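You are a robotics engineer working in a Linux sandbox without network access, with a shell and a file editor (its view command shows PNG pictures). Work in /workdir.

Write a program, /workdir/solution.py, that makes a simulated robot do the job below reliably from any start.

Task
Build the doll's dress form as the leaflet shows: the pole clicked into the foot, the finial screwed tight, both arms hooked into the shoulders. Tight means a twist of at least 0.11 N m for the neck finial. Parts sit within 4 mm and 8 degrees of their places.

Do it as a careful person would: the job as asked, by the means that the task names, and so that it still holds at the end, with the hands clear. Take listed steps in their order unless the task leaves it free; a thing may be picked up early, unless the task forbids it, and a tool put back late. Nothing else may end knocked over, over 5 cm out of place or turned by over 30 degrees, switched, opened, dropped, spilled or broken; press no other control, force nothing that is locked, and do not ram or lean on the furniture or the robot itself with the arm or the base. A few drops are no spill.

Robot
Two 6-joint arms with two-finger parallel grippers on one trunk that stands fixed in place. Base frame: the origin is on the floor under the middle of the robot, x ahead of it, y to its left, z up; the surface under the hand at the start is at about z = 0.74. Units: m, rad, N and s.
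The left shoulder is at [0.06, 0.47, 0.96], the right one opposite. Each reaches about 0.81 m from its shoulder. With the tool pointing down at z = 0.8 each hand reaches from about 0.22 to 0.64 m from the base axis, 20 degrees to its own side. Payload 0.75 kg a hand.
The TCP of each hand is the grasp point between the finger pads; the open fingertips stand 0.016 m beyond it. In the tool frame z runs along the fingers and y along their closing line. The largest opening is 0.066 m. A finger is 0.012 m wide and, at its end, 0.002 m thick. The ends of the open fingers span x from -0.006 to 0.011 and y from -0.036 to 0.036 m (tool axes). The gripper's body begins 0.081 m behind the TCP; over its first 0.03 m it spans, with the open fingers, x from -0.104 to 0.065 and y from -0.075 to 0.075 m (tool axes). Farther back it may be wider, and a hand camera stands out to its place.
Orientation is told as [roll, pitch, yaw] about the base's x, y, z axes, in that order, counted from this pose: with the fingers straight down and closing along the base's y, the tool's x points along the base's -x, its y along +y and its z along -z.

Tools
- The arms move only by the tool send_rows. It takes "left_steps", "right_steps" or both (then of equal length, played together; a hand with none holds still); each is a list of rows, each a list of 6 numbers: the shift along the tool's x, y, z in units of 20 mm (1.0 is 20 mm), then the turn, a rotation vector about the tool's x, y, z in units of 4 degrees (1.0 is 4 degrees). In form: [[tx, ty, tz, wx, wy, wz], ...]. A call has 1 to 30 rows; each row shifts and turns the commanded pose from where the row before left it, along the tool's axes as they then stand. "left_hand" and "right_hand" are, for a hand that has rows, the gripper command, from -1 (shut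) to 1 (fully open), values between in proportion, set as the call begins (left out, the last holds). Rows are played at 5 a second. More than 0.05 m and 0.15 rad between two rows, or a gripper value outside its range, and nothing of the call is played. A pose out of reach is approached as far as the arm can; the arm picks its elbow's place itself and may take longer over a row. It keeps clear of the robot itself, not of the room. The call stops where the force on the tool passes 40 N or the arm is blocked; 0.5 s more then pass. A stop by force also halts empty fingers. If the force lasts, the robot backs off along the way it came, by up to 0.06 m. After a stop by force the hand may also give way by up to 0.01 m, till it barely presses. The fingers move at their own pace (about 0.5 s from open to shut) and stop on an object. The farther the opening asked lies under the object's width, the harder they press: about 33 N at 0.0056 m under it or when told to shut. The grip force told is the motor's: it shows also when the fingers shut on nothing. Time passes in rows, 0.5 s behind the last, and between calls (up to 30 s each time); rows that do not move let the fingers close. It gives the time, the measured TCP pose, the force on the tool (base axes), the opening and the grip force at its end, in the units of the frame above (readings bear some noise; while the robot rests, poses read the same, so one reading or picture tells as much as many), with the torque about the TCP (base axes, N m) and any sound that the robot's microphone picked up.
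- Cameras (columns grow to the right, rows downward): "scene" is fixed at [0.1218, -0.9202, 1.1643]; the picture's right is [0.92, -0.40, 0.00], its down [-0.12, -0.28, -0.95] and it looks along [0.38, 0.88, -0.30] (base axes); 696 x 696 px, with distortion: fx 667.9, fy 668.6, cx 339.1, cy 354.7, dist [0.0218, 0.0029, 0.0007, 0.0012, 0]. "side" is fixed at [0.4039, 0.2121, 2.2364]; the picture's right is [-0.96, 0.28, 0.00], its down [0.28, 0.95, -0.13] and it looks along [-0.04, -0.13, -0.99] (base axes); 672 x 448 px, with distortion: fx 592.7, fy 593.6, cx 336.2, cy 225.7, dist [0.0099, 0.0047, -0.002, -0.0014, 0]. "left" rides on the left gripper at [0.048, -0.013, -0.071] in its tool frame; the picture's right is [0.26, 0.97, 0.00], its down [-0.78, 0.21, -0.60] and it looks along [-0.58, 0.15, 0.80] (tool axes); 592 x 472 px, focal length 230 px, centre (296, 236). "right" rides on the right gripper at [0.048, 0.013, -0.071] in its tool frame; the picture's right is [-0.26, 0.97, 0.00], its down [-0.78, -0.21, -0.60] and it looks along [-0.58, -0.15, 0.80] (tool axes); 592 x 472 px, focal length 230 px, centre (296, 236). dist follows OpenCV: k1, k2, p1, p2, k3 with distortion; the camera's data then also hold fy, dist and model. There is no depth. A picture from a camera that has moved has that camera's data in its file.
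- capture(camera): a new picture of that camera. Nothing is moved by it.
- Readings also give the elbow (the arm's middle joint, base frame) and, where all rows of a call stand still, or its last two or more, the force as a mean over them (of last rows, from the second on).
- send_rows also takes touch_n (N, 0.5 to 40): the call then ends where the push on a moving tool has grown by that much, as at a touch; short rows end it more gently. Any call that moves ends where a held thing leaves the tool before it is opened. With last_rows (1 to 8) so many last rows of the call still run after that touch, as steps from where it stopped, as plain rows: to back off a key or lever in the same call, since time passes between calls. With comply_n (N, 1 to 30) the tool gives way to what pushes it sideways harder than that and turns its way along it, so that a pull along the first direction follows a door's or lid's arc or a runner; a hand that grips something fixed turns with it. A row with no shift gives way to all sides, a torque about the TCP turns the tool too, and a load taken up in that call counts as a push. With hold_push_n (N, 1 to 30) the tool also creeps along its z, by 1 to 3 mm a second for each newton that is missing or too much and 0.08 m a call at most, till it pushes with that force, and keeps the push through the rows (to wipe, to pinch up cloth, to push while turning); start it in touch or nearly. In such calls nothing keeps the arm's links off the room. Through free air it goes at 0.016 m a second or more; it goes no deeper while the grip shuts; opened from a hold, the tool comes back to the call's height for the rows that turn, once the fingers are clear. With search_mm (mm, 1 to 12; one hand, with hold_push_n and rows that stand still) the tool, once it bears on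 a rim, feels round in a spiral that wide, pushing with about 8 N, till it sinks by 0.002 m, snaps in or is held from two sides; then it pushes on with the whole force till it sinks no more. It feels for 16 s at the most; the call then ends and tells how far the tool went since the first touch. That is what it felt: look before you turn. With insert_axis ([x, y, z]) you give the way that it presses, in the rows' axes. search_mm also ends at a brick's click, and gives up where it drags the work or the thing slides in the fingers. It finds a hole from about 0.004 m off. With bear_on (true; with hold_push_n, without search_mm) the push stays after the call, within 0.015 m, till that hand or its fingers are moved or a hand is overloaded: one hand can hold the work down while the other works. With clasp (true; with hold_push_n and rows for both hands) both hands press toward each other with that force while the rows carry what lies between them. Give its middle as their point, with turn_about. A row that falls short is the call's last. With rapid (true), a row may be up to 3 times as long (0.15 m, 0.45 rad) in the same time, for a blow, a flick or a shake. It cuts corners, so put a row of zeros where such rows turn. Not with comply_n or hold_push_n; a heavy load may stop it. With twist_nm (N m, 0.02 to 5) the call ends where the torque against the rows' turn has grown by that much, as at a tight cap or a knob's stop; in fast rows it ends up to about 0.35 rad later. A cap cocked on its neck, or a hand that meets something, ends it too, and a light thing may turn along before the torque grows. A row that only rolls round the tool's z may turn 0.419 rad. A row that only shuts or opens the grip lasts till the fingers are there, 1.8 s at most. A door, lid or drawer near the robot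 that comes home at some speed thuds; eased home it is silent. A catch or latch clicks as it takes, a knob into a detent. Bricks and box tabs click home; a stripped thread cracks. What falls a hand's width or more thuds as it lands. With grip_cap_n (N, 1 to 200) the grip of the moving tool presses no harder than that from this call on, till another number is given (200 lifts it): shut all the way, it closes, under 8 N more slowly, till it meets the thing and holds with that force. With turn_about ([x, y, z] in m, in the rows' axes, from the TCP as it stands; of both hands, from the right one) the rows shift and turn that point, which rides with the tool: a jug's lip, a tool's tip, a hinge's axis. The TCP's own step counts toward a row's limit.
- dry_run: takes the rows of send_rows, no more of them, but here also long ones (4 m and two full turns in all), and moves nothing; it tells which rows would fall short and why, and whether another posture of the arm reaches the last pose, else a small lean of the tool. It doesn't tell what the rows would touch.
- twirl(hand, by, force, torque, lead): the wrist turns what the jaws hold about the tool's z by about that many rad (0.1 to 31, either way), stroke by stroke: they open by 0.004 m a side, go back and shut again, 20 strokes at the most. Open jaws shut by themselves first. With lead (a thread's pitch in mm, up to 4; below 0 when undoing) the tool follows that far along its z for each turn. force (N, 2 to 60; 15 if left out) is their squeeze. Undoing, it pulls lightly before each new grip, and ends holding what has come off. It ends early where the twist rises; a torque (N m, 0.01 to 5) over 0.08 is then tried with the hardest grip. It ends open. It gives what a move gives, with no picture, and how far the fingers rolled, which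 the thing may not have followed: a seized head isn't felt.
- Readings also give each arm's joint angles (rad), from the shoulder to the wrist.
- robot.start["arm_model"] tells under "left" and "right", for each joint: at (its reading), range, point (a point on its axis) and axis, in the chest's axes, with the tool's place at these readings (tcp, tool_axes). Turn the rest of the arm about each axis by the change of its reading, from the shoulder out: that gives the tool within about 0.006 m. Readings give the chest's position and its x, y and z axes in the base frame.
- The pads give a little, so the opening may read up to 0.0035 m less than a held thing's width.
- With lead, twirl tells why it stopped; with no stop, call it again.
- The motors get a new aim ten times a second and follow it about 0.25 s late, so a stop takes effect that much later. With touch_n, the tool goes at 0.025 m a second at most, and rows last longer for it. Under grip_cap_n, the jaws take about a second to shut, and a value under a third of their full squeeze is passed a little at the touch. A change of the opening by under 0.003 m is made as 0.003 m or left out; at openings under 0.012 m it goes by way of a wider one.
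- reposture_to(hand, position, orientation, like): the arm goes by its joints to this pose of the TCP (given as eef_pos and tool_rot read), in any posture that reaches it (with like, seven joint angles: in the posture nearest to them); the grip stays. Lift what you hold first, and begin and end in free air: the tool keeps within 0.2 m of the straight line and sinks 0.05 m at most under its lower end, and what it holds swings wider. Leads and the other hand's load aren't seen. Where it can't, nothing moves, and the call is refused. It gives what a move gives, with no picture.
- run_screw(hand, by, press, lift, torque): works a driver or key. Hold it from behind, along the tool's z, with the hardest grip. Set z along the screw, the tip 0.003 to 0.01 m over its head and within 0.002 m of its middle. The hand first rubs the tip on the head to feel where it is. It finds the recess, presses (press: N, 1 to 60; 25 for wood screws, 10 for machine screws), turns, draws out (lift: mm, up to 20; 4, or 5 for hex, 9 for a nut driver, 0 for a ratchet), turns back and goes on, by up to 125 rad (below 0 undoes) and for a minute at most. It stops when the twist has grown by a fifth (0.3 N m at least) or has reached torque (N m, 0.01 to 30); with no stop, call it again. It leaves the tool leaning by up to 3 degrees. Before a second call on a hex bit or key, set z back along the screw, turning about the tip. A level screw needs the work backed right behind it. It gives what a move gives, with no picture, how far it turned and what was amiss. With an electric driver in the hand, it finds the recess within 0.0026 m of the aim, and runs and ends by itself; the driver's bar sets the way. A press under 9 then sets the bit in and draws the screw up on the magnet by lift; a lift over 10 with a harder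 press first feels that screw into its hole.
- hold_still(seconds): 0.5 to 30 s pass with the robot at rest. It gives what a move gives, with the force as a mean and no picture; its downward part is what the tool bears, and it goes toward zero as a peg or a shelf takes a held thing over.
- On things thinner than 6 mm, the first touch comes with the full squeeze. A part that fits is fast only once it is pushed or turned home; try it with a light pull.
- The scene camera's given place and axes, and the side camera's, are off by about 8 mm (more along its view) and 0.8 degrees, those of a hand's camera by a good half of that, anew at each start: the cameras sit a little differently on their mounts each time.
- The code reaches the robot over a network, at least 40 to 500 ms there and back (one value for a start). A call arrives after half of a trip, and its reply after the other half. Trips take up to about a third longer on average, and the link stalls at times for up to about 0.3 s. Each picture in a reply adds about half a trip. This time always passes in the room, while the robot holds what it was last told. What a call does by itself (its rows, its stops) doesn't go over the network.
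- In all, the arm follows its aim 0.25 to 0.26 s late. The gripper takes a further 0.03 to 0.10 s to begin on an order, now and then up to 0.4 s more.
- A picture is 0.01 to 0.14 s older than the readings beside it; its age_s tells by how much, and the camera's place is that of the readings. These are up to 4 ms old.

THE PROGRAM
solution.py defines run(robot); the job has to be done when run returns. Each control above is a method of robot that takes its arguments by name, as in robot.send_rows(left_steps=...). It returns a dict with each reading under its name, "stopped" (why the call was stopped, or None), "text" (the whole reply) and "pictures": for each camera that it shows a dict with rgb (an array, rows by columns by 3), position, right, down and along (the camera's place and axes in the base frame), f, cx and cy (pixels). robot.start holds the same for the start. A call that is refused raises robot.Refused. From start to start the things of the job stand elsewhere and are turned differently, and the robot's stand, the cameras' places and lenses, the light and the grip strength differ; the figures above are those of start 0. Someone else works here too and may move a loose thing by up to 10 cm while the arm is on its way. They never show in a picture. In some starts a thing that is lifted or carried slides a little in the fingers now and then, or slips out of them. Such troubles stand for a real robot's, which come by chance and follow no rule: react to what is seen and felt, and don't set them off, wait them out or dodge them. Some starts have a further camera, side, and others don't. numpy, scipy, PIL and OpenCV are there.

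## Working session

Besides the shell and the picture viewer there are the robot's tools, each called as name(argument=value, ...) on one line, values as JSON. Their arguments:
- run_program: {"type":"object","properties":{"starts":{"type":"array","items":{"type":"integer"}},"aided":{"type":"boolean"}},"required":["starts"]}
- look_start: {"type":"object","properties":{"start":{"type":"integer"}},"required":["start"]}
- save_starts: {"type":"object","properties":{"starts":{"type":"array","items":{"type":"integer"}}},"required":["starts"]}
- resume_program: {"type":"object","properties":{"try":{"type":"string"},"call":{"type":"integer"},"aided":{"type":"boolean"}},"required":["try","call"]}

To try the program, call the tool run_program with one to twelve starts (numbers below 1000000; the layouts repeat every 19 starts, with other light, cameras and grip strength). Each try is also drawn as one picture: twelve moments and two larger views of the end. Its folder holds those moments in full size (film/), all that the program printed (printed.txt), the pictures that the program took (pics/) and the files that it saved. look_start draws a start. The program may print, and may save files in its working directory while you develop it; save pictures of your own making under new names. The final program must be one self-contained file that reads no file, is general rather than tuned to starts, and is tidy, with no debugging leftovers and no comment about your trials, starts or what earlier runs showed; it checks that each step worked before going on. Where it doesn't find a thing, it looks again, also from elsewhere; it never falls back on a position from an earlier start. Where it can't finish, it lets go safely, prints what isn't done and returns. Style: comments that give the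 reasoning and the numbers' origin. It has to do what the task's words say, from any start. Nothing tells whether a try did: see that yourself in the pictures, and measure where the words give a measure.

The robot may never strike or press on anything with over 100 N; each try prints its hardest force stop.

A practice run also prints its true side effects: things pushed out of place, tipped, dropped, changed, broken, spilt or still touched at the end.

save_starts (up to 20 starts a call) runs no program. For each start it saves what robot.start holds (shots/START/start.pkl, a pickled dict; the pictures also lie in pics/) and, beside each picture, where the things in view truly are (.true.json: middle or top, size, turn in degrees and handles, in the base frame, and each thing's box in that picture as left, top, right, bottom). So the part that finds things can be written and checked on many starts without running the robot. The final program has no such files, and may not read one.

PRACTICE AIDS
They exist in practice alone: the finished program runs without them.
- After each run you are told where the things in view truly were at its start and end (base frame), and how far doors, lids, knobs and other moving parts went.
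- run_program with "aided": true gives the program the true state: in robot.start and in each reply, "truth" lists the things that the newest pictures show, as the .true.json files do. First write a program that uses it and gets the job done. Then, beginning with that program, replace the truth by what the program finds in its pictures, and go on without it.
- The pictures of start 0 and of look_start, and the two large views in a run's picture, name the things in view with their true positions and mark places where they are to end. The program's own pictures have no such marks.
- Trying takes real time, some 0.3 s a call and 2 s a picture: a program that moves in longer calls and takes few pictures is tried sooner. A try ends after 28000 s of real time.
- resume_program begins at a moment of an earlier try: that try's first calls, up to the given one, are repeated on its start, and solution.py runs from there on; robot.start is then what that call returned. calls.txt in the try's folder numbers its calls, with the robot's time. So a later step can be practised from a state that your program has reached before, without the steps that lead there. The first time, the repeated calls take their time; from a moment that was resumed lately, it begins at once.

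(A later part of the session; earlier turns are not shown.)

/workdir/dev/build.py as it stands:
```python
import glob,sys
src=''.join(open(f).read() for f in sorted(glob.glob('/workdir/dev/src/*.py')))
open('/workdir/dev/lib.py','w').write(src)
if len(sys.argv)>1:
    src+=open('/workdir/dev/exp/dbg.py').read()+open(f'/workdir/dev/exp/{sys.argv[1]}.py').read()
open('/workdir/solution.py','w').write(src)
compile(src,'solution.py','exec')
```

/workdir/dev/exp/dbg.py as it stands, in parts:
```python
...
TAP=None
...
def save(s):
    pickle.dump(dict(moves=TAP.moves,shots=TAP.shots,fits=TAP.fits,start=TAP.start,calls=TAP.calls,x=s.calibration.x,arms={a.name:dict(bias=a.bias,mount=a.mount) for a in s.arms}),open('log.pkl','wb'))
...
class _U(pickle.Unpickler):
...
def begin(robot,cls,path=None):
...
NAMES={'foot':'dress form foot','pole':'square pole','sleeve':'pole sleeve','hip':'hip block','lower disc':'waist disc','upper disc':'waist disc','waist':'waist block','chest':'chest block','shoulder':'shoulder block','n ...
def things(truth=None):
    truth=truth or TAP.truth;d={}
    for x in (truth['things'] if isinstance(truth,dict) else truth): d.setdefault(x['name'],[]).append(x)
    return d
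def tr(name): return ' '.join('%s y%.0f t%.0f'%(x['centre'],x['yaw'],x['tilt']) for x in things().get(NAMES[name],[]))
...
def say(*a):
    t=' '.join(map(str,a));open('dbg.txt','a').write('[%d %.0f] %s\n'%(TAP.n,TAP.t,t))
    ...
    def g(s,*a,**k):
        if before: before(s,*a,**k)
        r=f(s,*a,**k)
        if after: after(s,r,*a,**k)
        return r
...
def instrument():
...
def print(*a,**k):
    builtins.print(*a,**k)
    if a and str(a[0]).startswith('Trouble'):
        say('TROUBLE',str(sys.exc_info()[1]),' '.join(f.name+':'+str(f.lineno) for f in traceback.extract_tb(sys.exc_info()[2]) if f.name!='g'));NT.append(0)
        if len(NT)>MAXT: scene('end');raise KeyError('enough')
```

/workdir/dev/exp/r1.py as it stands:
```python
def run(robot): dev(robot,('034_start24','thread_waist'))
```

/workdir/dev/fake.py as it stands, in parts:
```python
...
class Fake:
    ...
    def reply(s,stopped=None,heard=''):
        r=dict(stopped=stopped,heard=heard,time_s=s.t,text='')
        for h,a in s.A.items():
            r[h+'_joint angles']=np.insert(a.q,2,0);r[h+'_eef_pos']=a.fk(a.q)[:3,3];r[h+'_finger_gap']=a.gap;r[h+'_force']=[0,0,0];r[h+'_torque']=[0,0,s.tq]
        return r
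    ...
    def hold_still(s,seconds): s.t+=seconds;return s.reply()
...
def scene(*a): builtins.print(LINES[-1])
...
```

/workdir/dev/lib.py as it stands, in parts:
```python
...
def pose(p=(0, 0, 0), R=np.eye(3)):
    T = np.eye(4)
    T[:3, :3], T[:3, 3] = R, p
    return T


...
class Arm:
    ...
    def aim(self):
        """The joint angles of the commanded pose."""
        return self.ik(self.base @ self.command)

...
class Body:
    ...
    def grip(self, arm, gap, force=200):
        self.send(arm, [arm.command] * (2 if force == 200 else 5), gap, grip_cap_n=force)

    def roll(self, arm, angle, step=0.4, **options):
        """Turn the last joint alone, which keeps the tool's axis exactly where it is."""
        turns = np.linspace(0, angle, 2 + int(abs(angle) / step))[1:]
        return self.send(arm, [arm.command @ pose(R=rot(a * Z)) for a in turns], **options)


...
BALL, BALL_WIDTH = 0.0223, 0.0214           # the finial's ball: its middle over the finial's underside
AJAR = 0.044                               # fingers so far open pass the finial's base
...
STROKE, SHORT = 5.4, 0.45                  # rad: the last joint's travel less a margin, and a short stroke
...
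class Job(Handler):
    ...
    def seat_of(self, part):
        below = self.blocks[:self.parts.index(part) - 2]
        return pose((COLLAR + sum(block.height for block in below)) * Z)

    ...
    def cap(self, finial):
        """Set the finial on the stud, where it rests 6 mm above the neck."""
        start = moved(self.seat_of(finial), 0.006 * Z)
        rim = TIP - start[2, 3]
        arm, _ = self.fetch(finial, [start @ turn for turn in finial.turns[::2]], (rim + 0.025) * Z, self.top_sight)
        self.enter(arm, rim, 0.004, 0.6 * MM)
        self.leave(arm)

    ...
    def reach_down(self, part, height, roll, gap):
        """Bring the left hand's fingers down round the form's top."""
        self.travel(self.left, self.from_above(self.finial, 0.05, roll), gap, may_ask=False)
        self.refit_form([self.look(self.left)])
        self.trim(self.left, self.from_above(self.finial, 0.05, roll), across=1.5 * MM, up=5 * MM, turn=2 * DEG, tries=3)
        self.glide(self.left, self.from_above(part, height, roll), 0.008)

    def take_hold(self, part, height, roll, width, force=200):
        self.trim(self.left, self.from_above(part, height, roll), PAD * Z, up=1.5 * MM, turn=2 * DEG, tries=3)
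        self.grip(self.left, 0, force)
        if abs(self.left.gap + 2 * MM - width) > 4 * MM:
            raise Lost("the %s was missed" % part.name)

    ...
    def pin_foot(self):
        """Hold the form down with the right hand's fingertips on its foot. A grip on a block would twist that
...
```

```bash
cd /workdir/dev; cat > exp/tq4.py <<'EOF'
def run(robot):
    instrument();b,_=begin(robot,Job,('036_start47','thread_shoulder'))
    left,right=b.arms;fin=b.finial
    last=[None,0]
    def state(tag):
        tq=[b.reply['left_torque'][2]]+[TAP.hold_still(seconds=0.5)['left_torque'][2] for _ in range(2)]
        scene(tag,'scene');D=things();g=lambda n:D[NAMES[n]][0]
        r=g('finial')['yaw']-g('pole')['yaw']
        if last[0] is not None: last[1]+=(last[0]-r+40)%360-40
        last[0]=r
        say(tag,'rel %.0f'%last[1],'tq',tq,'gap',left.gap,'q6 %.2f'%left.q[5],'| fin',tr('finial'),'| foot',tr('foot'))
    try:
        b.cap(fin);b.pin_foot();b.reach_down(fin,BALL,STROKE/2,AJAR);state('start')
        def hold(): b.take_hold(fin,BALL,STROKE/2,BALL_WIDTH,30)
        def back():
            b.built[fin]=pose((b.seat_of(fin)[2,3]+max(-.003,.0068-last[1]/360e3))*Z);b.grip(left,AJAR);b.roll(left,left.aim[5]-STROKE/2)
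        for i in range(6): hold();b.roll(left,STROKE,0.4);state('stroke%d'%i);back()
        hold();b.roll(left,4.5,0.4);state('stroke6');back()
        hold();stuck=0
        for k in range(40):
            before=last[1];b.roll(left,0.35,0.12);state('step%d'%k)
            stuck+=last[1]-before<8
            if stuck==3: break
            if b.reply['left_torque'][2]>0.15 or last[1]-before<15 or left.q[5]<-2.3: back();hold()
        back();b.roll(left,2);b.take_hold(fin,BALL,STROKE/2-2,BALL_WIDTH,30)
        for k in range(10): b.roll(left,-0.1,0.05);state('undo%d'%k)
        b.grip(left,AJAR)
    except BaseException as e: say(traceback.format_exc(-3));print(repr(e))
    save(b)
EOF
python3 build.py tq4; grep "CK thread_shoulder" ../runs/036_start47/dbg.txt
```

```text
[240 455] CK thread_shoulder
```

resume_program(try="036_start47", call=240, aided=true)

```text
start 47: the program ran to its end; ended at 746 s after 196 calls; force stops 0; side effects: df foot is still touched; picture: runs/037_start47/film.png
truly, at the start (base frame, m): dress form foot middle [0.48, 0.01, 0.754], turned -90.0 degrees; pole sleeve middle [0.642, -0.368, 0.765], turned 12.0 degrees; hip block middle [0.35, 0.195, 0.768], turned -90.0 degrees; waist disc middle [0.383, 0.344, 0.749], turned -115.0 degrees; waist block middle [0.45, 0.195, 0.759], turned -90.0 degrees; waist disc middle [0.47, 0.305, 0.749], turned 65.0 degrees; chest block middle [0.55, 0.195, 0.763], turned -90.0 degrees; shoulder block middle [0.55, 0.33, 0.755], turned -90.0 degrees; neck block middle [0.55, -0.26, 0.757], turned -90.0 degrees; padded arm middle [0.415, -0.223, 0.753], turned -90.0 degrees; padded arm middle [0.415, -0.308, 0.753], turned -90.0 degrees; square pole middle [0.452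, -0.14, 0.762], turned -90.0 degrees; neck finial middle [0.55, -0.2, 0.761], turned -90.0 degrees; form block tray middle [0.45, 0.26, 0.746], turned -90.0 degrees; form fittings tray middle [0.45, -0.24, 0.748], turned -90.0 degrees
truly, at the end (base frame, m): dress form foot middle [0.345, 0.05, 0.754], turned -88.0 degrees; pole sleeve middle [0.345, 0.05, 0.797], turned 90.0 degrees; hip block middle [0.344, 0.05, 0.845], turned -90.0 degrees; waist disc middle [0.344, 0.05, 0.872], turned -90.0 degrees; waist block middle [0.345, 0.05, 0.891], turned -86.0 degrees; waist disc middle [0.344, 0.05, 0.909], turned 91.0 degrees; chest block middle [0.344, 0.05, 0.932], turned -89.0 degrees; shoulder block middle [0.344, 0.05, 0.96], turned -90.0 degrees; neck block middle [0.55, -0.26, 0.757], turned -90.0 degrees; padded arm middle [0.415, -0.223, 0.753], turned -90.0 degrees; padded arm middle [0.415, -0.308, 0.753], turned -90.0 degrees; square pole middle [0.345, 0.05, 0.878], turned -87.0 degrees; neck finial middle [0.345, 0.05, 1.01], turned -64.0 degrees; form fittings tray middle [0.45, -0.24, 0.748], turned -90.0 degrees; form block tray middle [0.45, 0.26, 0.746], turned -90.0 degrees
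```

```bash
cd /workdir/runs; ls -d 037*; grep -v "\] \(roll\|trim\)" 037*/dbg.txt | cut -c1-170
```

```text
037_start47
[240 0] == cap finial
[240 0] plan right w 0.41 tilt 40 az -14 15 drop 0
[247 470] picked gap 30.4 from 39
[254 486] compare [ 0.6  1.2 14. ] r[ 0.1 -0.2 -0.1] sup [70. 68. 70. 83. 73. 66.] F [ 1.9  8.1 -0.3]
[256 491] leave [0.3 0.  0.5] r[-0.2 -0.3 -0.2] F [-1.8 -3.6  0.3]
[260 494] seated finial True 0.66 [-0.6  0.5 -0.2 16.4 -7.3 -1.2]
[260 494] CK cap_finial
[260 494] done [0.345, 0.05, 1.016] y-61 t0 | foot [0.345, 0.05, 0.754] y-88 t0 [341.8  51.2 739.5] r[ 0. -0. 90.]
[273 527] start rel 0 tq [-0.01, -0.02, -0.02] gap 0.0439 q6 2.70 | fin [0.345, 0.05, 1.016] y-61 t0 | foot [0.345, 0.05, 0.754] y-88 t0
[279 536] stroke0 rel 309 tq [-0.02, 0.02, 0.01] gap 0.0193 q6 -2.69 | fin [0.345, 0.05, 1.015] y-11 t0 | foot [0.345, 0.05, 0.754] y-88 t0
[287 551] stroke1 rel 617 tq [0.02, 0.03, 0.05] gap 0.0193 q6 -2.69 | fin [0.345, 0.05, 1.014] y41 t0 | foot [0.345, 0.05, 0.754] y-88 t0
[297 568] stroke2 rel 926 tq [0.02, 0.0, 0.01] gap 0.0196 q6 -2.69 | fin [0.344, 0.05, 1.013] y92 t0 | foot [0.345, 0.05, 0.754] y-88 t0
[304 581] stroke3 rel 1235 tq [0.01, 0.09, 0.07] gap 0.0193 q6 -2.70 | fin [0.345, 0.05, 1.012] y143 t0 | foot [0.345, 0.05, 0.754] y-88 t0
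[312 595] stroke4 rel 1544 tq [0.07, 0.07, 0.06] gap 0.0192 q6 -2.69 | fin [0.345, 0.05, 1.011] y-166 t0 | foot [0.345, 0.05, 0.754] y-88 t0
[322 612] stroke5 rel 1853 tq [0.02, 0.08, 0.04] gap 0.0196 q6 -2.69 | fin [0.344, 0.05, 1.011] y-114 t0 | foot [0.345, 0.05, 0.754] y-88 t0
[331 627] stroke6 rel 2110 tq [0.07, 0.04, 0.07] gap 0.0195 q6 -1.80 | fin [0.344, 0.05, 1.01] y-12 t0 | foot [0.345, 0.05, 0.754] y-88 t0
[340 640] step0 rel 2131 tq [0.04, 0.0, 0.01] gap 0.0193 q6 2.36 | fin [0.344, 0.05, 1.01] y-32 t0 | foot [0.345, 0.05, 0.754] y-88 t0
[344 644] step1 rel 2149 tq [0.01, 0.04, 0.02] gap 0.0192 q6 2.01 | fin [0.344, 0.05, 1.01] y-51 t0 | foot [0.345, 0.05, 0.754] y-88 t0
[348 648] step2 rel 2170 tq [0.09, 0.02, 0.01] gap 0.0192 q6 1.66 | fin [0.344, 0.05, 1.01] y-71 t0 | foot [0.345, 0.05, 0.754] y-88 t0
[352 652] step3 rel 2189 tq [0.06, 0.05, 0.02] gap 0.0192 q6 1.31 | fin [0.344, 0.05, 1.01] y-91 t0 | foot [0.345, 0.05, 0.754] y-88 t0
[356 656] step4 rel 2206 tq [0.16, 0.15, 0.16] gap 0.0193 q6 0.96 | fin [0.345, 0.05, 1.01] y-108 t0 | foot [0.345, 0.05, 0.754] y-88 t0
[363 665] step5 rel 2218 tq [0.16, 0.17, 0.11] gap 0.0193 q6 2.36 | fin [0.345, 0.05, 1.01] y-120 t0 | foot [0.345, 0.05, 0.754] y-88 t0
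[370 673] step6 rel 2218 tq [0.08, 0.08, 0.09] gap 0.0192 q6 2.36 | fin [0.345, 0.05, 1.01] y-120 t0 | foot [0.345, 0.05, 0.754] y-88 t0
[380 686] step7 rel 2218 tq [0.17, 0.13, 0.1] gap 0.0193 q6 2.37 | fin [0.345, 0.05, 1.01] y-120 t0 | foot [0.345, 0.05, 0.754] y-88 t0
[388 695] step8 rel 2218 tq [0.14, 0.12, 0.1] gap 0.0193 q6 2.37 | fin [0.345, 0.05, 1.01] y-120 t0 | foot [0.345, 0.05, 0.754] y-88 t0
[399 709] undo0 rel 2213 tq [-0.18, -0.19, -0.18] gap 0.0192 q6 0.79 | fin [0.344, 0.05, 1.01] y-115 t0 | foot [0.345, 0.05, 0.754] y-88 t0
[403 713] undo1 rel 2209 tq [-0.14, -0.13, -0.12] gap 0.0192 q6 0.89 | fin [0.345, 0.05, 1.01] y-110 t0 | foot [0.345, 0.05, 0.754] y-88 t0
[407 717] undo2 rel 2203 tq [-0.15, -0.15, -0.14] gap 0.0192 q6 0.99 | fin [0.344, 0.05, 1.01] y-104 t0 | foot [0.345, 0.05, 0.754] y-88 t0
[411 721] undo3 rel 2197 tq [-0.1, -0.12, -0.1] gap 0.0192 q6 1.09 | fin [0.344, 0.05, 1.01] y-98 t0 | foot [0.345, 0.05, 0.754] y-88 t0
[415 725] undo4 rel 2191 tq [-0.04, -0.06, -0.03] gap 0.0192 q6 1.19 | fin [0.344, 0.05, 1.01] y-92 t0 | foot [0.345, 0.05, 0.754] y-88 t0
[419 729] undo5 rel 2185 tq [-0.07, -0.03, -0.09] gap 0.0192 q6 1.29 | fin [0.345, 0.05, 1.01] y-86 t0 | foot [0.345, 0.05, 0.754] y-88 t0
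[423 733] undo6 rel 2180 tq [0.0, -0.07, -0.03] gap 0.0192 q6 1.39 | fin [0.345, 0.05, 1.01] y-81 t0 | foot [0.345, 0.05, 0.754] y-88 t0
[427 737] undo7 rel 2174 tq [-0.03, -0.03, -0.04] gap 0.0192 q6 1.50 | fin [0.345, 0.05, 1.01] y-75 t0 | foot [0.345, 0.05, 0.754] y-88 t0
[431 740] undo8 rel 2168 tq [-0.06, -0.08, -0.06] gap 0.0192 q6 1.59 | fin [0.344, 0.05, 1.01] y-69 t0 | foot [0.345, 0.05, 0.754] y-88 t0
[435 744] undo9 rel 2163 tq [-0.06, -0.04, -0.05] gap 0.0192 q6 1.70 | fin [0.344, 0.05, 1.01] y-64 t0 | foot [0.345, 0.05, 0.754] y-88 t0
```

```bash
cd /workdir/dev && cp -r src src_037 && ls && wc -l src/* && cat exp/tq4.py && cat exp/dbg.py && cat res.py
```

```text
__pycache__
an1.py
an10.py
an11.py
an12.py
an13.py
an2.py
an3.py
an4.py
an5.py
an6.py
an7.py
an8.py
an9.py
bot.py
build.py
cal1.pkl
cal1.py
cal2.py
carve.py
cmp.py
col.py
dims.py
dims2.py
e1.py
e2.py
ed.py
exp
fake.py
fing.py
fv.py
grid0.py
gridfit.py
kin.py
lagfit.py
lagfit2.py
lib.py
mont.py
mv.py
off.py
plot.py
res.py
rp.py
shapes0.py
sights.pkl
src
src_028
src_032
src_035
src_037
stiff.py
sv.py
t1.py
t10.py
t11.py
t12.py
t13.py
t14.py
t15.py
t16.py
t17.py
t18.py
t19.py
t2.py
t20.py
t3.py
t4.py
t5.py
t6.py
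t7.py
t8.py
t9.py
tl.py
tq.py
true025.pkl
truths.py
view.py
vz.py
yw.py
   95 src/a_head.py
  131 src/b_arm.py
  164 src/c_grid.py
  114 src/d_shape.py
   66 src/e_parts.py
  153 src/f_vision.py
  118 src/f_wchart.py
  143 src/g_move.py
  132 src/h_room.py
   92 src/i_search.py
  215 src/j_hand.py
  375 src/k_job.py
 1798 total
def run(robot):
    instrument();b,_=begin(robot,Job,('036_start47','thread_shoulder'))
    left,right=b.arms;fin=b.finial
    last=[None,0]
    def state(tag):
        tq=[b.reply['left_torque'][2]]+[TAP.hold_still(seconds=0.5)['left_torque'][2] for _ in range(2)]
        scene(tag,'scene');D=things();g=lambda n:D[NAMES[n]][0]
        r=g('finial')['yaw']-g('pole')['yaw']
        if last[0] is not None: last[1]+=(last[0]-r+40)%360-40
        last[0]=r
        say(tag,'rel %.0f'%last[1],'tq',tq,'gap',left.gap,'q6 %.2f'%left.q[5],'| fin',tr('finial'),'| foot',tr('foot'))
    try:
        b.cap(fin);b.pin_foot();b.reach_down(fin,BALL,STROKE/2,AJAR);state('start')
        def hold(): b.take_hold(fin,BALL,STROKE/2,BALL_WIDTH,30)
        def back():
            b.built[fin]=pose((b.seat_of(fin)[2,3]+max(-.003,.0068-last[1]/360e3))*Z);b.grip(left,AJAR);b.roll(left,left.aim[5]-STROKE/2)
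        for i in range(6): hold();b.roll(left,STROKE,0.4);state('stroke%d'%i);back()
        hold();b.roll(left,4.5,0.4);state('stroke6');back()
        hold();stuck=0
        for k in range(40):
            before=last[1];b.roll(left,0.35,0.12);state('step%d'%k)
            stuck+=last[1]-before<8
            if stuck==3: break
            if b.reply['left_torque'][2]>0.15 or last[1]-before<15 or left.q[5]<-2.3: back();hold()
        back();b.roll(left,2);b.take_hold(fin,BALL,STROKE/2-2,BALL_WIDTH,30)
        for k in range(10): b.roll(left,-0.1,0.05);state('undo%d'%k)
        b.grip(left,AJAR)
    except BaseException as e: say(traceback.format_exc(-3));print(repr(e))
    save(b)


# ---- dev only
import pickle,os,sys,time,traceback,copy
np.set_printoptions(precision=1,suppress=True,linewidth=200)
class Tap:
    def __init__(s,robot): s.r=robot;s.start=robot.start;s.Refused=robot.Refused;s.n=0;s.calls=[];s.truth=robot.start.get('truth');s.t=0;s.tag='';s.pic=None;s.moves=[];s.shots=[];s.fits=[]
    def __getattr__(s,k):
        if k.startswith('_'): raise AttributeError(k)
        def f(**a):
            s.n+=1;r=getattr(s.r,k)(**a)
            if r.get('truth'): s.truth=r['truth']
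            if k=='capture': s.pic=r['pictures'][a['camera']]
            s.t=r.get('time_s',s.t)
            if r.get('stopped'): say('STOPPED',r['stopped'])
            for l in r.get('text','').split('\n'):
                if not l.startswith(('left_','right_','chest','time_s','left joints','right joints','stop','the commanded')) and l.strip() and k not in('capture','dry_run'): say(l[:300])
            s.calls.append((k,a,{x:y if x!='pictures' else {c:{u:v for u,v in p.items() if u!='rgb'} for c,p in y.items()} for x,y in r.items() if x!='truth'}));return r
        return f
TAP=None
_follow,_look,_fit=Body.follow,Body.look,fit
def follow(s,arm,path,**k):
    q0=arm.q.copy();d,f=arm.droop.copy(),0;ok=_follow(s,arm,path,**k)
    TAP.moves.append(dict(n=TAP.n,arm=arm.name,q0=q0,q=arm.q.copy(),goal=path[-1]-arm.bias,droop=d,friction=f,force=arm.force,k=k,rows=len(path),gap=arm.gap,tag=TAP.tag,e=offset(arm.fk(path[-1]),arm.tool)));return ok
def look(s,arm,*a,**k):
    n=len(s.calibration.sights);v=_look(s,arm,*a,**k);v.i=len(TAP.shots)
    TAP.shots.append(dict(TAP.pic,cam=arm.name,tag=TAP.tag,T=v.camera,grid=len(s.calibration.sights)>n,q={a.name:a.q.copy() for a in s.arms},tool={a.name:a.tool for a in s.arms},gap={a.name:a.gap for a in s.arms},mount=arm.mount,truth=TAP.truth,n=TAP.n));return v
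def fit(shape,T,views,spread,pivot=np.zeros(3),held_by=None,solids=NO_SOLIDS,**k):
    out=_fit(shape,T,views,spread,pivot,held_by,solids,**k)
    if not QUIET and sys._getframe(2).f_code.co_name!='find': TAP.fits.append(dict(n=TAP.n,tag=TAP.tag,support=out[1],step=offset(T,out[0]),T=out[0],T0=T,spread=spread,pivot=pivot,held=held_by and held_by.name,shape=getattr(shape,'name','form'),views=[(getattr(v,'i',-1),edge_points(shape,v.tools[held_by]@out[0] if held_by else out[0],v,solids,pivot)[0].astype(np.float32)) for v in views]))
    return out
QUIET=False
Body.follow,Body.look=follow,look
def scene(tag='',cam='scene'):
    TAP.capture(camera=cam);TAP.shots.append(dict(TAP.pic,cam=cam,tag=tag,truth=TAP.truth,n=TAP.n))
def save(s):
    pickle.dump(dict(moves=TAP.moves,shots=TAP.shots,fits=TAP.fits,start=TAP.start,calls=TAP.calls,x=s.calibration.x,arms={a.name:dict(bias=a.bias,mount=a.mount) for a in s.arms}),open('log.pkl','wb'))
class _P(pickle.Pickler):
    def persistent_id(s,o):
        if isinstance(o,type) and o.__name__ in('Arm','Part','Shape','Calibration','View','Furnishing'): return o.__name__
        if o is TAP: return 'TAP'
    def reducer_override(s,o):
        if type(o).__name__ in('Arm','Part','Shape','Calibration','View','Furnishing'):
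            import copyreg
            return copyreg._reconstructor,(type(o),object,None),o.__dict__
        return NotImplemented
class _U(pickle.Unpickler):
    def persistent_load(s,k): return TAP if k=='TAP' else globals()[k]
def keep(s,name,**extra):
    d=dict(s.__dict__);d.pop('survey',0);d['look_on']=None;d['reply']={k:v for k,v in s.reply.items() if k not in('pictures','truth')}
    with open(f'ck_{name}.pkl','wb') as f: _P(f).dump((d,extra,{k:v for k,v in TAP.start.items() if k!='pictures'},TAP.n,TAP.truth))
    say('CK',name)
def begin(robot,cls,path=None):
    global TAP
    TAP=Tap(robot)
    if path is None: b=cls(TAP);extra={}
    else:
        import glob
        d,extra,TAP.start,TAP.n,TAP.truth=_U(open(glob.glob('/workdir/runs/%s*/ck_%s.pkl'%path if '_' not in path[0] else '/workdir/runs/%s/ck_%s.pkl'%path)[0],'rb')).load()
        b=cls.__new__(cls);b.__dict__.update(d)
        for p,new in zip(b.parts,kit()): new.pose,new.seat,new.source=p.pose,getattr(p,'seat',None),getattr(p,'source',None);p.__dict__.update(new.__dict__)
    b.__dict__.update(extra.pop('_set',{}))
    for p in b.parts: p.shape.name=p.name
    return b,extra
NAMES={'foot':'dress form foot','pole':'square pole','sleeve':'pole sleeve','hip':'hip block','lower disc':'waist disc','upper disc':'waist disc','waist':'waist block','chest':'chest block','shoulder':'shoulder block','neck':'neck block','finial':'neck finial','first arm':'padded arm','second arm':'padded arm'}
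def things(truth=None):
    truth=truth or TAP.truth;d={}
    for x in (truth['things'] if isinstance(truth,dict) else truth): d.setdefault(x['name'],[]).append(x)
    return d
def tr(name): return ' '.join('%s y%.0f t%.0f'%(x['centre'],x['yaw'],x['tilt']) for x in things().get(NAMES[name],[]))
def from_truth(b,only=None):
    D=things()
    for p in b.parts:
        if only and p not in only: continue
        x=D[NAMES[p.name]][-1 if p.name in('upper disc','second arm') else 0];c=np.array(x['centre'])
        if p.name=='pole': p.pose=pose(c-[.129,0,0],rot([0,np.pi/2,0]))
        elif 'arm' in p.name: p.pose=pose(c+[-.0575,-.0125,-.001],rot([0,88*DEG,0])@rot(np.pi/2*Z))
        else: p.pose=pose(c-[0,0,x['size'][2]/2],rot(x['yaw']*DEG*Z))
def err(arm,T): return np.round(offset(T,arm.tool)*1e3,1)
def show(T): return '%s r%s'%((T[:3,3]*1e3).round(1),(rotvec(T)/DEG).round(1))

def say(*a):
    t=' '.join(map(str,a));open('dbg.txt','a').write('[%d %.0f] %s\n'%(TAP.n,TAP.t,t))
def spy(cls,name,after=None,before=None):
    f=getattr(cls,name)
    @functools.wraps(f)
    def g(s,*a,**k):
        if before: before(s,*a,**k)
        r=f(s,*a,**k)
        if after: after(s,r,*a,**k)
        return r
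    setattr(cls,name,g)
def rel(b,arm):
    p=arm.held;T=inv(b.place(p.seat))@arm.tool@p.pose
    return '%s r%s'%((apply(T,p.end)-p.end)*1e3,rotvec(T)/DEG)
def instrument():
    def tag(n):
        def f(s,p): TAP.tag=p.name;say('==',n,p.name)
        return f
    def done(n):
        def f(s,r,p):
            s.doubted=None;keep(s,n+'_'+p.name.split()[0]);say('done',TAP.truth and tr(p.name),'| foot',TAP.truth and tr('foot'),show(s.foot.pose))
        return f
    for n in('stand_pole','click_pole','thread','cap','tighten','hook'): spy(Job,n,done(n),tag(n))
    spy(Job,'prepare',lambda s,r,p,w:say('plan',r.arm.name,'w %.2f'%r.worth,'tilt %.0f'%(np.arccos(-r.grasp[2,2])/DEG),'az %.0f %.0f'%(heading((p.pose@r.grasp)[:3,2])/DEG,heading((r.way.entry@r.grasp)[:3,2])/DEG),'drop %.0f'%((r.way.end-s.place(r.way.seat))[2,3]*1e3)))
    spy(Job,'pull_clear',None,lambda s,p:say('pull',p.name,show(p.pose),TAP.truth and tr(p.name)))
    spy(Job,'put',None,lambda s,a,T:say('put',a.held.name,show(T)))
    spy(Job,'pick',lambda s,r,p,a:say('picked gap %.1f'%(a.arm.gap*1e3),'from %.0f'%(a.gap*1e3)))
    spy(Job,'compare',lambda s,r,a,*x:say('compare',rel(s,a),'sup',np.round([f['support']*100 for f in TAP.fits[-6:]]),'F',a.force))
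    spy(Job,'trim',lambda s,r,a,*x,**k:a.held and say('trim',r,rel(s,a)))
    spy(Job,'leave',None,lambda s,a,*x:say('leave',rel(s,a),'F',a.force))
    spy(Job,'seated',lambda s,r,p,*x:say('seated',p.name,r,'%.2f'%TAP.fits[-1]['support'],TAP.fits[-1]['step']*1e3))
    spy(Job,'press',lambda s,r,a,f,p:say('press',f[2],a.force,s.sounds))
    spy(Job,'roll',lambda s,r,a,x,*y,**k:(x>0 or a.gap>.05) and say('roll %.2f'%x,r,'q6 %.2f'%s.left.q[5],'tq',s.reply['left_torque'][2],'gap',s.left.gap))
    spy(Job,'turn_form',lambda s,r,*a:say('turned',show(s.foot.pose),TAP.truth and tr('shoulder'),TAP.truth and tr('foot')))
    spy(Job,'search',lambda s,r,p:say('search',p.name,show(p.pose),TAP.truth and tr(p.name)))
    spy(Job,'survey',lambda s,r:say('survey missing',[p.name for p in s.parts if p.pose is None],len(s.calibration.sights)))
NT=[];MAXT=4
def dev(robot,path=None,fix=None):
    instrument();b,_=begin(robot,Job,path)
    try:
        if path: b.survey=lambda:b.__dict__.pop('survey')
        if fix: fix(b)
        b.build();b.free_hands()
    except BaseException as e: say(traceback.format_exc(-3));print(repr(e))
    print('left:',len(b.steps_left()),[p.name for _,p in b.steps_left()[:1]]);save(b)

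import builtins
def print(*a,**k):
    builtins.print(*a,**k)
    if a and str(a[0]).startswith('Trouble'):
        say('TROUBLE',str(sys.exc_info()[1]),' '.join(f.name+':'+str(f.lineno) for f in traceback.extract_tb(sys.exc_info()[2]) if f.name!='g'));NT.append(0)
        if len(NT)>MAXT: scene('end');raise KeyError('enough')
# res.py RUN ckname : build a resume program and print the call number
import sys,re,subprocess
run,ck=sys.argv[1:3]
open('exp/r1.py','w').write(f"def run(robot): dev(robot,({run!r},{ck!r}))\n")
subprocess.run(['python3','build.py','r1'])
print([l for l in open(f'/workdir/runs/{run}/dbg.txt') if 'CK '+ck in l])
```

```bash
cd /workdir/dev && sed -n 1,620p src/k_job*
```

```text
# ---------------------------------------------------------------------------
# The job. Heights are over the foot's underside.

POLE_SEAT = 0.009                          # the pole's end, once it has clicked
COLLAR = 0.032                             # the collar's top, on which the blocks stack
TIP = POLE_SEAT + 0.2575                   # the top of the pole's stud
BALL, BALL_WIDTH = 0.0223, 0.0214           # the finial's ball: its middle over the finial's underside
AJAR = 0.044                               # fingers so far open pass the finial's base
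TIGHT, IDLE = 0.11, 0.03                   # N m: the task's twist, and what the wrist's own friction reads as
WORK_SPOT = np.array([0.34, 0.07])         # both hands reach the form's top here, the left one from above
STROKE, SHORT = 5.4, 0.45                  # rad: the last joint's travel less a margin, and a short stroke
PITCH = 1 * MM                             # of the stud's thread
WIND_UP = 6 * DEG                          # of the soft wrist under the foot's friction on the mat
SLOT, STRAP = 0.0261, 0.112                # a slot from the pole; the hook's underside in a doll arm's frame
# Let go, a doll arm swings in about its slot's edge till the tab's play is used up.
SWING = nudged(np.eye(4), np.r_[0, 0, 0, -5 * DEG * Y], np.array([0.033, 0, STRAP]))
ASIDE = [(0, 0), (0, 0), (0, 2), (0, -2), (2, 0), (-2, 0), (0, 0)]      # after two misses the aim is varied


class Job(Handler):
    def __init__(self, robot):
        super().__init__(robot)
        self.fast = set()                                # the pole once it has clicked, the finial once it is tight
        self.doubted = None                              # the part of a step that did not end well
        self.look_on = None                              # takes the free hand to where it sees a part go in

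    def place(self, seat, height=0.0):
        """A place in the form, raised by `height`, in the base frame."""
        return moved(self.foot.pose @ seat, height * Z)

    def bring(self, arm, height):
        """The tool's pose that holds its part so high over that part's seat."""
        return self.place(arm.held.seat, height) @ inv(arm.held.pose)

    def fetch(self, part, seats, entry, sight, drops=(0,)):
        """Take a part and bring it to the offset `entry` from one of its `seats`, with the other hand looking on.

        `sight` tells for that hand the point, elevation, azimuth and distance of its look.
        The part is let go `drops` above its seat, the lower the better.
        """
        plan = self.prepare(part, [Way(self.place(seat) @ pose(entry), self.place(seat, drop), 1 / (1 + 40 * drop), seat)
                                   for seat in seats for drop in drops])
        arm, helper, part.seat = plan.arm, self.other(plan.arm), plan.way.seat
        self.pick(part, plan)
        self.travel(arm, plan.way.entry @ inv(part.pose))
        self.look_on = functools.partial(self.watch, helper, *sight(helper),
                                         busy=[plan.way.entry @ plan.grasp, plan.way.end @ plan.grasp])
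        self.look_on()
        self.check_hold(arm, self.look(arm))             # while there is still room under it
        planned, now = (self.clearance(arm, giving(plan.way, grasp), self.obstacles([part]), arm.gap, tips=False)
                        for grasp in (plan.grasp, inv(part.pose)))
        if now < min(4 * MM, planned - 4 * MM):
            raise Stuck("the %s has slid too far in the fingers" % part.name)
        return arm, (plan.way.end - self.place(part.seat))[2, 3]

    def enter(self, arm, rim, depth, play, datum=None):
        """Lower a held part over or into what it meets at `rim` above its seat, till it is `depth` past that.

        `play` is how well it has to be aimed, and `datum` the part of the form that counts, if not all of it.
        """
        part = arm.held
        for misses, aside in enumerate(ASIDE):
            self.glide(arm, self.bring(arm, rim + 0.007), 0.008)
            # A hand that holds a block sees the form too, and with the other hand's view that tells depth.
            plain = part in self.blocks + [self.finial] and not misses
            self.compare(arm, datum, None if plain else functools.partial(self.look_on, anew=True))
            shift = play * self.place(part.seat)[:3, :2] @ aside
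            self.trim(arm, moved(self.bring(arm, rim + 0.004), shift), apply(part.pose, part.end), play, tries=7)
            for past in sorted({4 * MM, depth}):         # a miss shows after 4 mm, before it presses hard
                self.glide(arm, moved(self.bring(arm, rim - past - 0.005), shift), 0.005, free=False)
                if datum:                                # a hook's lever would hide a miss from the readings
                    self.compare(arm, datum)
                if apply(inv(self.place(part.seat)) @ arm.tool @ part.pose, part.end)[2] - part.end[2] > rim - past:
                    break
            else:
                return
            self.glide(arm, moved(arm.tool, 0.008 * Z), 0.006, free=False)
        raise Stuck("the %s does not go in" % part.name)

    def leave(self, arm, gap=None):
        """Let a part go, draw back and see that it sits."""
        part = arm.held
        self.let_go(arm, gap)
        self.glide(arm, backed(arm.tool, 0.06), 0.015)
        if not self.seated(part, part.seat, [self.look(hand) for hand in self.arms]):
            raise Lost("the %s is not in its place" % part.name)
        self.built[part] = part.seat

    def stand_pole(self, pole):
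        # The foot looks the same from four sides. Its x is taken across the robot, so the form will face it.
        self.foot.pose = max((self.foot.pose @ turn for turn in self.foot.turns), key=lambda T: T[1, 0])
        rim = self.foot.height - POLE_SEAT
        arm, _ = self.fetch(pole, [moved(turn, POLE_SEAT * Z) for turn in pole.turns], (rim + 0.03) * Z,
                            lambda helper: (apply(self.foot.pose, 0.04 * Z), 30 * DEG, None, 0.16))
        self.enter(arm, rim, 0.008, 0.7 * MM)
        self.glide(arm, self.bring(arm, 0), 0.004, free=False)
        self.let_go(arm)
        self.built[pole] = pose(POLE_SEAT * Z)

    def click_pole(self, pole):
        """Press the pole home with a grip just over its collar, where a push cannot cock it."""
        holds = [(arm, backed(self.foot.pose @ turn @ hand_pose(0.05 * Z, 0, 60 * DEG), PAD))
                 for arm in self.arms for turn in pole.turns]
        arm, hold = max(holds, key=lambda h: min(h[0].ease(h[1]), 0.4) - apart(h[0].tool, h[1]))
        if apart(arm.tool, hold) > 0.15:
            self.travel(arm, backed(hold, 0.04), self.opening(pole))
        self.glide(arm, hold)
        self.trim(arm, hold, across=1 * MM)
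        self.grip(arm, 0)
        if not 0.5 * pole.width < arm.gap < 1.2 * pole.width:
            raise Lost("the pole was missed")
        relaxed = arm.command
        for push in (6, 10, 14, 18, 21, 24, 27, 30, 32, 32):      # up to 24 N are needed, and friction takes some
            if "snap" in self.sounds or not self.press(arm, -push * Z, PAD * Z):
                break
        self.send(arm, [relaxed] * 3)
        if "snap" not in self.sounds:
            raise Stuck("the pole did not click")
        self.fast.add(pole)
        self.draw_near(arm)

    def draw_near(self, arm):
        """Slide the foot, by its pole, as close to the work spot as the things around it allow."""
        here, radius = self.foot.pose[:2, 3], self.foot.shape.points[:, 0].max()
        points = self.obstacles([self.foot, self.pole])[:, :2]

        def room(spot):
            return np.linalg.norm(np.linspace(here, spot, 8)[:, None] - points, axis=2).min() - radius

        spots = here + 0.005 * np.array(list(itertools.product(range(-44, 5), range(-20, 21))))
        spot = next(spot for spot in sorted(spots, key=lambda spot: norm(spot - WORK_SPOT))
                    if self.furnishing.bears(spot - (0.6 * radius, 0)) and room(spot) >= min(0.012, room(here))
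                    or norm(spot - here) < MM)
        start = arm.tool
        goal = moved(start, np.r_[spot - here, 0])
        self.park(self.other(arm))
        self.glide(arm, goal, 0.008, free=False)
        lag = (goal - arm.tool)[:3, 3] * (1, 1, 0)       # the foot's friction holds the soft arm back
        self.glide(arm, moved(goal, 0.8 * lag), 0.008, free=False)
        self.glide(arm, moved(start, (arm.tool - start)[:3, 3] * (1, 1, 0)), free=False)
        step = offset(start, arm.tool)
        self.foot.pose = moved(self.foot.pose, step[:3] * (1, 1, 0), step[5] * Z)
        self.grip(arm, 0.04)
        self.glide(arm, backed(arm.tool, 0.06))
        self.refit_form([self.look(arm)], 3 * MM)

    def top_sight(self, helper):
        return apply(self.foot.pose, (TIP + 0.01) * Z), 15 * DEG, helper.side * 35 * DEG, 0.15

    def seat_of(self, part):
        below = self.blocks[:self.parts.index(part) - 2]
        return pose((COLLAR + sum(block.height for block in below)) * Z)

    def thread(self, block):
        rim = TIP - self.seat_of(block)[2, 3]
        arm, drop = self.fetch(block, [self.seat_of(block) @ turn for turn in block.turns], (rim + 0.025) * Z,
                               self.top_sight, (0, 0.012, 0.024, 0.036))
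        # The stud is 13.5 mm long and the chamfer under it 4 mm; below these the square pole is in the hole.
        self.enter(arm, rim, 0.02, 0.8 * MM)
        self.glide(arm, self.bring(arm, drop), 0.01, free=False)
        self.leave(arm)

    def cap(self, finial):
        """Set the finial on the stud, where it rests 6 mm above the neck."""
        start = moved(self.seat_of(finial), 0.006 * Z)
        rim = TIP - start[2, 3]
        arm, _ = self.fetch(finial, [start @ turn for turn in finial.turns[::2]], (rim + 0.025) * Z, self.top_sight)
        self.enter(arm, rim, 0.004, 0.6 * MM)
        self.leave(arm)

    def from_above(self, part, height, roll):
        """The left hand's pose straight down on the form, with its pads so high on a part and this last joint angle."""
        q = self.left.ik(hand_pose(apply(self.place_of(part), (height + PAD) * Z), 0, 0))
        if q is None:
            raise Stuck("the top of the form is out of reach")
        return self.left.fk(np.r_[q[:5], roll + self.left.bias[5]])

    def reach_down(self, part, height, roll, gap):
        """Bring the left hand's fingers down round the form's top."""
        self.travel(self.left, self.from_above(self.finial, 0.05, roll), gap, may_ask=False)
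        self.refit_form([self.look(self.left)])
        self.trim(self.left, self.from_above(self.finial, 0.05, roll), across=1.5 * MM, up=5 * MM, turn=2 * DEG, tries=3)
        self.glide(self.left, self.from_above(part, height, roll), 0.008)

    def take_hold(self, part, height, roll, width, force=200):
        self.trim(self.left, self.from_above(part, height, roll), PAD * Z, up=1.5 * MM, turn=2 * DEG, tries=3)
        self.grip(self.left, 0, force)
        if abs(self.left.gap + 2 * MM - width) > 4 * MM:
            raise Lost("the %s was missed" % part.name)

    def rise(self):
        self.glide(self.left, self.from_above(self.finial, 0.05, self.left.q[5]), 0.012)

    def pin_foot(self):
        """Hold the form down with the right hand's fingertips on its foot. A grip on a block would twist that
        block on the pole, and wedge the stack so that the finial felt tight too soon."""
        right, points, gap = self.right, self.obstacles([self.foot]), 0.05
        holds = [backed(hand_pose(apply(self.foot.pose, 0.012 * Z) - 0.045 * level(azimuth), azimuth, tilt), TIPS)
                 for azimuth in np.arange(30, 131, 10) * DEG for tilt in np.arange(40, 51, 5) * DEG]
        hold = max(holds, key=lambda T: min(right.ease(T) / 10, self.clearance(right, [T], points, gap, tips=False)))
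        self.travel(right, backed(moved(hold, 0.015 * Z), 0.04), gap)
        self.glide(right, moved(hold, 0.008 * Z), 0.01)
        self.trim(right, moved(hold, 0.008 * Z), across=1.5 * MM, turn=2 * DEG)
        self.glide(right, moved(hold, -0.002 * Z), 0.004, free=False)
        bend = right.jacobian(right.q, TIPS * Z)[:3].T @ (-12 * Z) / right.STIFFNESS
        self.follow(right, [right.q + right.bias + k * bend for k in (0.3, 0.6, 1)], free=False)

    def tighten(self, finial):
        """Screw the finial down by its ball, with the left hand.

        It runs free for six turns and stiffly for half a turn more. Pads at 30 N then slip at 0.25 to 0.45 N m,
        well over what is asked and under what harms the thread. A slipping ball rolls out of the fingers,
        so they go by short steps in the last turn, and take hold anew for each step once it is stiff.
        """
        left, right = self.arms
        self.pin_foot()
        self.reach_down(finial, BALL, STROKE / 2, AJAR)
        home, stiff = self.seat_of(finial)[2, 3], 0
        for _ in range(50):
            self.take_hold(finial, BALL, STROKE / 2, BALL_WIDTH, 30)
            gap, height = left.gap, self.built[finial][2, 3]
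            last_turn = height < home + PITCH            # earlier than that, a twist is not from the neck
            for angle in [SHORT] if stiff else [SHORT] * 12 if last_turn else [STROKE / 4] * 4:
                self.roll(left, angle, 0.25)
                twist, slipped = self.reply["left_torque"][2] - IDLE, left.gap < gap - 1.5 * MM
                if twist > 0.75 * TIGHT or slipped:
                    break
            self.built[finial] = pose(max(home, height - PITCH * (STROKE / 2 - left.q[5]) / (2 * np.pi)) * Z)
            self.grip(left, AJAR)
            if last_turn and twist > TIGHT:
                stiff += SHORT
                if stiff > np.pi or stiff > SHORT and twist > 2.5 * TIGHT:
                    break
            if slipped:                                  # that may have pushed the form aside
                self.rise()
                self.reach_down(finial, BALL, STROKE / 2, AJAR)
            else:
                self.roll(left, left.aim[5] - STROKE / 2)
        else:
            raise Stuck("the finial does not get tight")
        self.rise()
        self.glide(right, moved(right.tool, 0.012 * Z), 0.006, free=False)
        self.glide(right, backed(right.tool, 0.05))
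        self.watch(right, *self.top_sight(right))
        views = [self.look(left), self.look(right)]
        self.refit_form(views, turned=True)
        if not self.seated(finial, self.seat_of(finial), views):
            raise Stuck("the finial is not down on the neck")
        self.built[finial] = self.seat_of(finial)
        self.fast.add(finial)

    def turn_left(self, seat, facing):
        """How far the form has to turn clockwise till a doll arm's seat lies toward `facing`."""
        return (heading(-self.place(seat)[:3, 0]) - facing + 12 * DEG) % (2 * np.pi) - 12 * DEG

    def turn_form(self, seat, facing):
        """Turn the form by its shoulder block, the way that tightens the finial."""
        left, block, end = self.left, self.shoulder, self.left.limits[5, 1] - 0.1
        height = block.grip_point[2]
        for _ in range(5):
            angle = self.turn_left(seat, facing)
            if angle < 12 * DEG:
                return
            self.park(self.right)
            # Of the two holds across the oval, take the one that leaves the last joint the longer way.
            across = (inv(self.from_above(block, height, 0)) @ self.place_of(block))[:2, 1]
            roll = end - (end - np.arctan2(across[0], across[1])) % np.pi
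            self.reach_down(block, height, roll, OPEN)
            self.take_hold(block, height, roll, block.width)
            self.roll(left, min(angle + WIND_UP, roll + end), 0.12)
            self.roll(left, -WIND_UP, 0.05)
            self.foot.pose = moved(self.foot.pose, turn=(left.q[5] - roll) * Z)
            self.grip(left, OPEN)
            self.rise()
            self.watch(left, apply(self.foot.pose, 0.235 * Z), 45 * DEG, -85 * DEG, 0.14)
            self.refit_form([self.look(left)], 3 * MM, turned=True)
        raise Stuck("the form does not turn")

    def hook(self, part):
        """Hook a doll arm in. It lies on its side, so the form is turned till the right hand can serve it as it is."""
        shoulder, facing = self.built[self.shoulder], 0 if part.pose[2, 1] > 0 else np.pi
        seats = [shoulder @ turn @ pose((-SLOT - part.end[0], 0, self.shoulder.height - STRAP))
                 for turn in self.shoulder.turns]
        taken = [self.built[other] for other in self.doll_arms if other in self.built]
        seat = min((S for S in seats if all(apart(S, T) > 0.1 for T in taken)), key=lambda S: self.turn_left(S, facing))
        self.turn_form(seat, facing)
        rim = STRAP - part.end[2]
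        arm, _ = self.fetch(part, [seat], (-0.02, 0, rim + 0.01),
                            lambda helper: (apply(self.place(seat, rim), part.end), 45 * DEG, -85 * DEG, 0.12))
        self.compare(arm, self.shoulder)                 # one finger is to pass between the arm and the chest
        self.enter(arm, rim, 0.004, 0.4 * MM, self.shoulder)
        self.glide(arm, self.bring(arm, 0.001), 0.004, free=False)
        part.seat = seat @ SWING
        self.leave(arm, part.width + 15 * MM)            # wide enough that the finger doesn't drag it askew

    def steps_left(self):
        """What is still to do, in the leaflet's order."""
        steps = ([(self.stand_pole, self.pole, self.built), (self.click_pole, self.pole, self.fast)]
                 + [(self.thread, block, self.built) for block in self.blocks]
                 + [(self.cap, self.finial, self.built), (self.tighten, self.finial, self.fast)]
                 + [(self.hook, part, self.built) for part in self.doll_arms])
        return [(step, part) for step, part, done in steps if part not in done]

    def free_hands(self):
        """Put back what is held, open the fingers and draw both hands away."""
        for arm in sorted(self.arms, key=lambda arm: -arm.tool[2, 3]):
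            with contextlib.suppress(Stuck):
                if arm.held:
                    self.put_back(arm)
                self.grip(arm, min(OPEN, arm.gap + 0.02))
                if self.clearance(arm, [arm.tool], self.obstacles(), arm.gap) < 0.03:
                    self.glide(arm, backed(arm.tool, 0.05), 0.015)
        for arm in self.arms:
            with contextlib.suppress(Stuck):
                self.park(arm)

    def take_stock(self):
        """See where the form stands, and which of its loose parts truly sit in it."""
        if self.pole not in self.built:
            return self.search(self.foot)
        views = []
        for arm in self.arms:                            # from further off than anyone would move the form
            self.watch(arm, apply(self.foot.pose, 0.13 * Z), 25 * DEG, arm.side * 70 * DEG, 0.28)
            views.append(self.look(arm))
        try:
            self.refit_form(views, 4 * MM, turned=True)
        except Lost:
            self.find_form(views)
        for part in {max(self.built, key=self.parts.index), *self.doll_arms} & (set(self.built) - self.fast):
            part.seat, part.pose = self.built.pop(part), None
        for _, part in self.steps_left():
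            if part.seat is not None and part not in self.built and self.seated(part, part.seat, views):
                self.built[part] = part.seat

    def find_form(self, views):
        before = self.foot.pose
        self.spot([self.foot], views)
        self.foot.pose, found = before, self.foot.pose
        if found is None:
            raise Stuck("the form is nowhere to be seen")
        self.foot.pose = pose(found[:3, 3], before[:3, :3])
        self.refit_form(views, 3 * MM, turned=True)

    def build(self):
        """Work through the steps. After any trouble, and at the end, see afresh how things stand."""
        self.survey()
        for attempt in range(16):
            try:
                if attempt or self.foot.pose is None:
                    self.free_hands()
                    self.take_stock()
                if not self.steps_left():
                    return
                while self.steps_left():
                    step, part = self.steps_left()[0]
                    if part not in self.built and (part.pose is None or part is self.doubted):
                        self.search(part)
                    self.doubted = part
                    step(part)
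                    self.doubted = None
            except Stuck as trouble:
                print("Trouble: %s." % trouble)


def run(robot):
    job = Job(robot)
    try:
        job.build()
    except (Stuck, robot.Refused) as trouble:
        print("Giving up: %s." % trouble)
    job.free_hands()
    for step, part in job.steps_left():
        print("Not done: %s (%s)." % (step.__name__.replace("_", " "), part.name))
```

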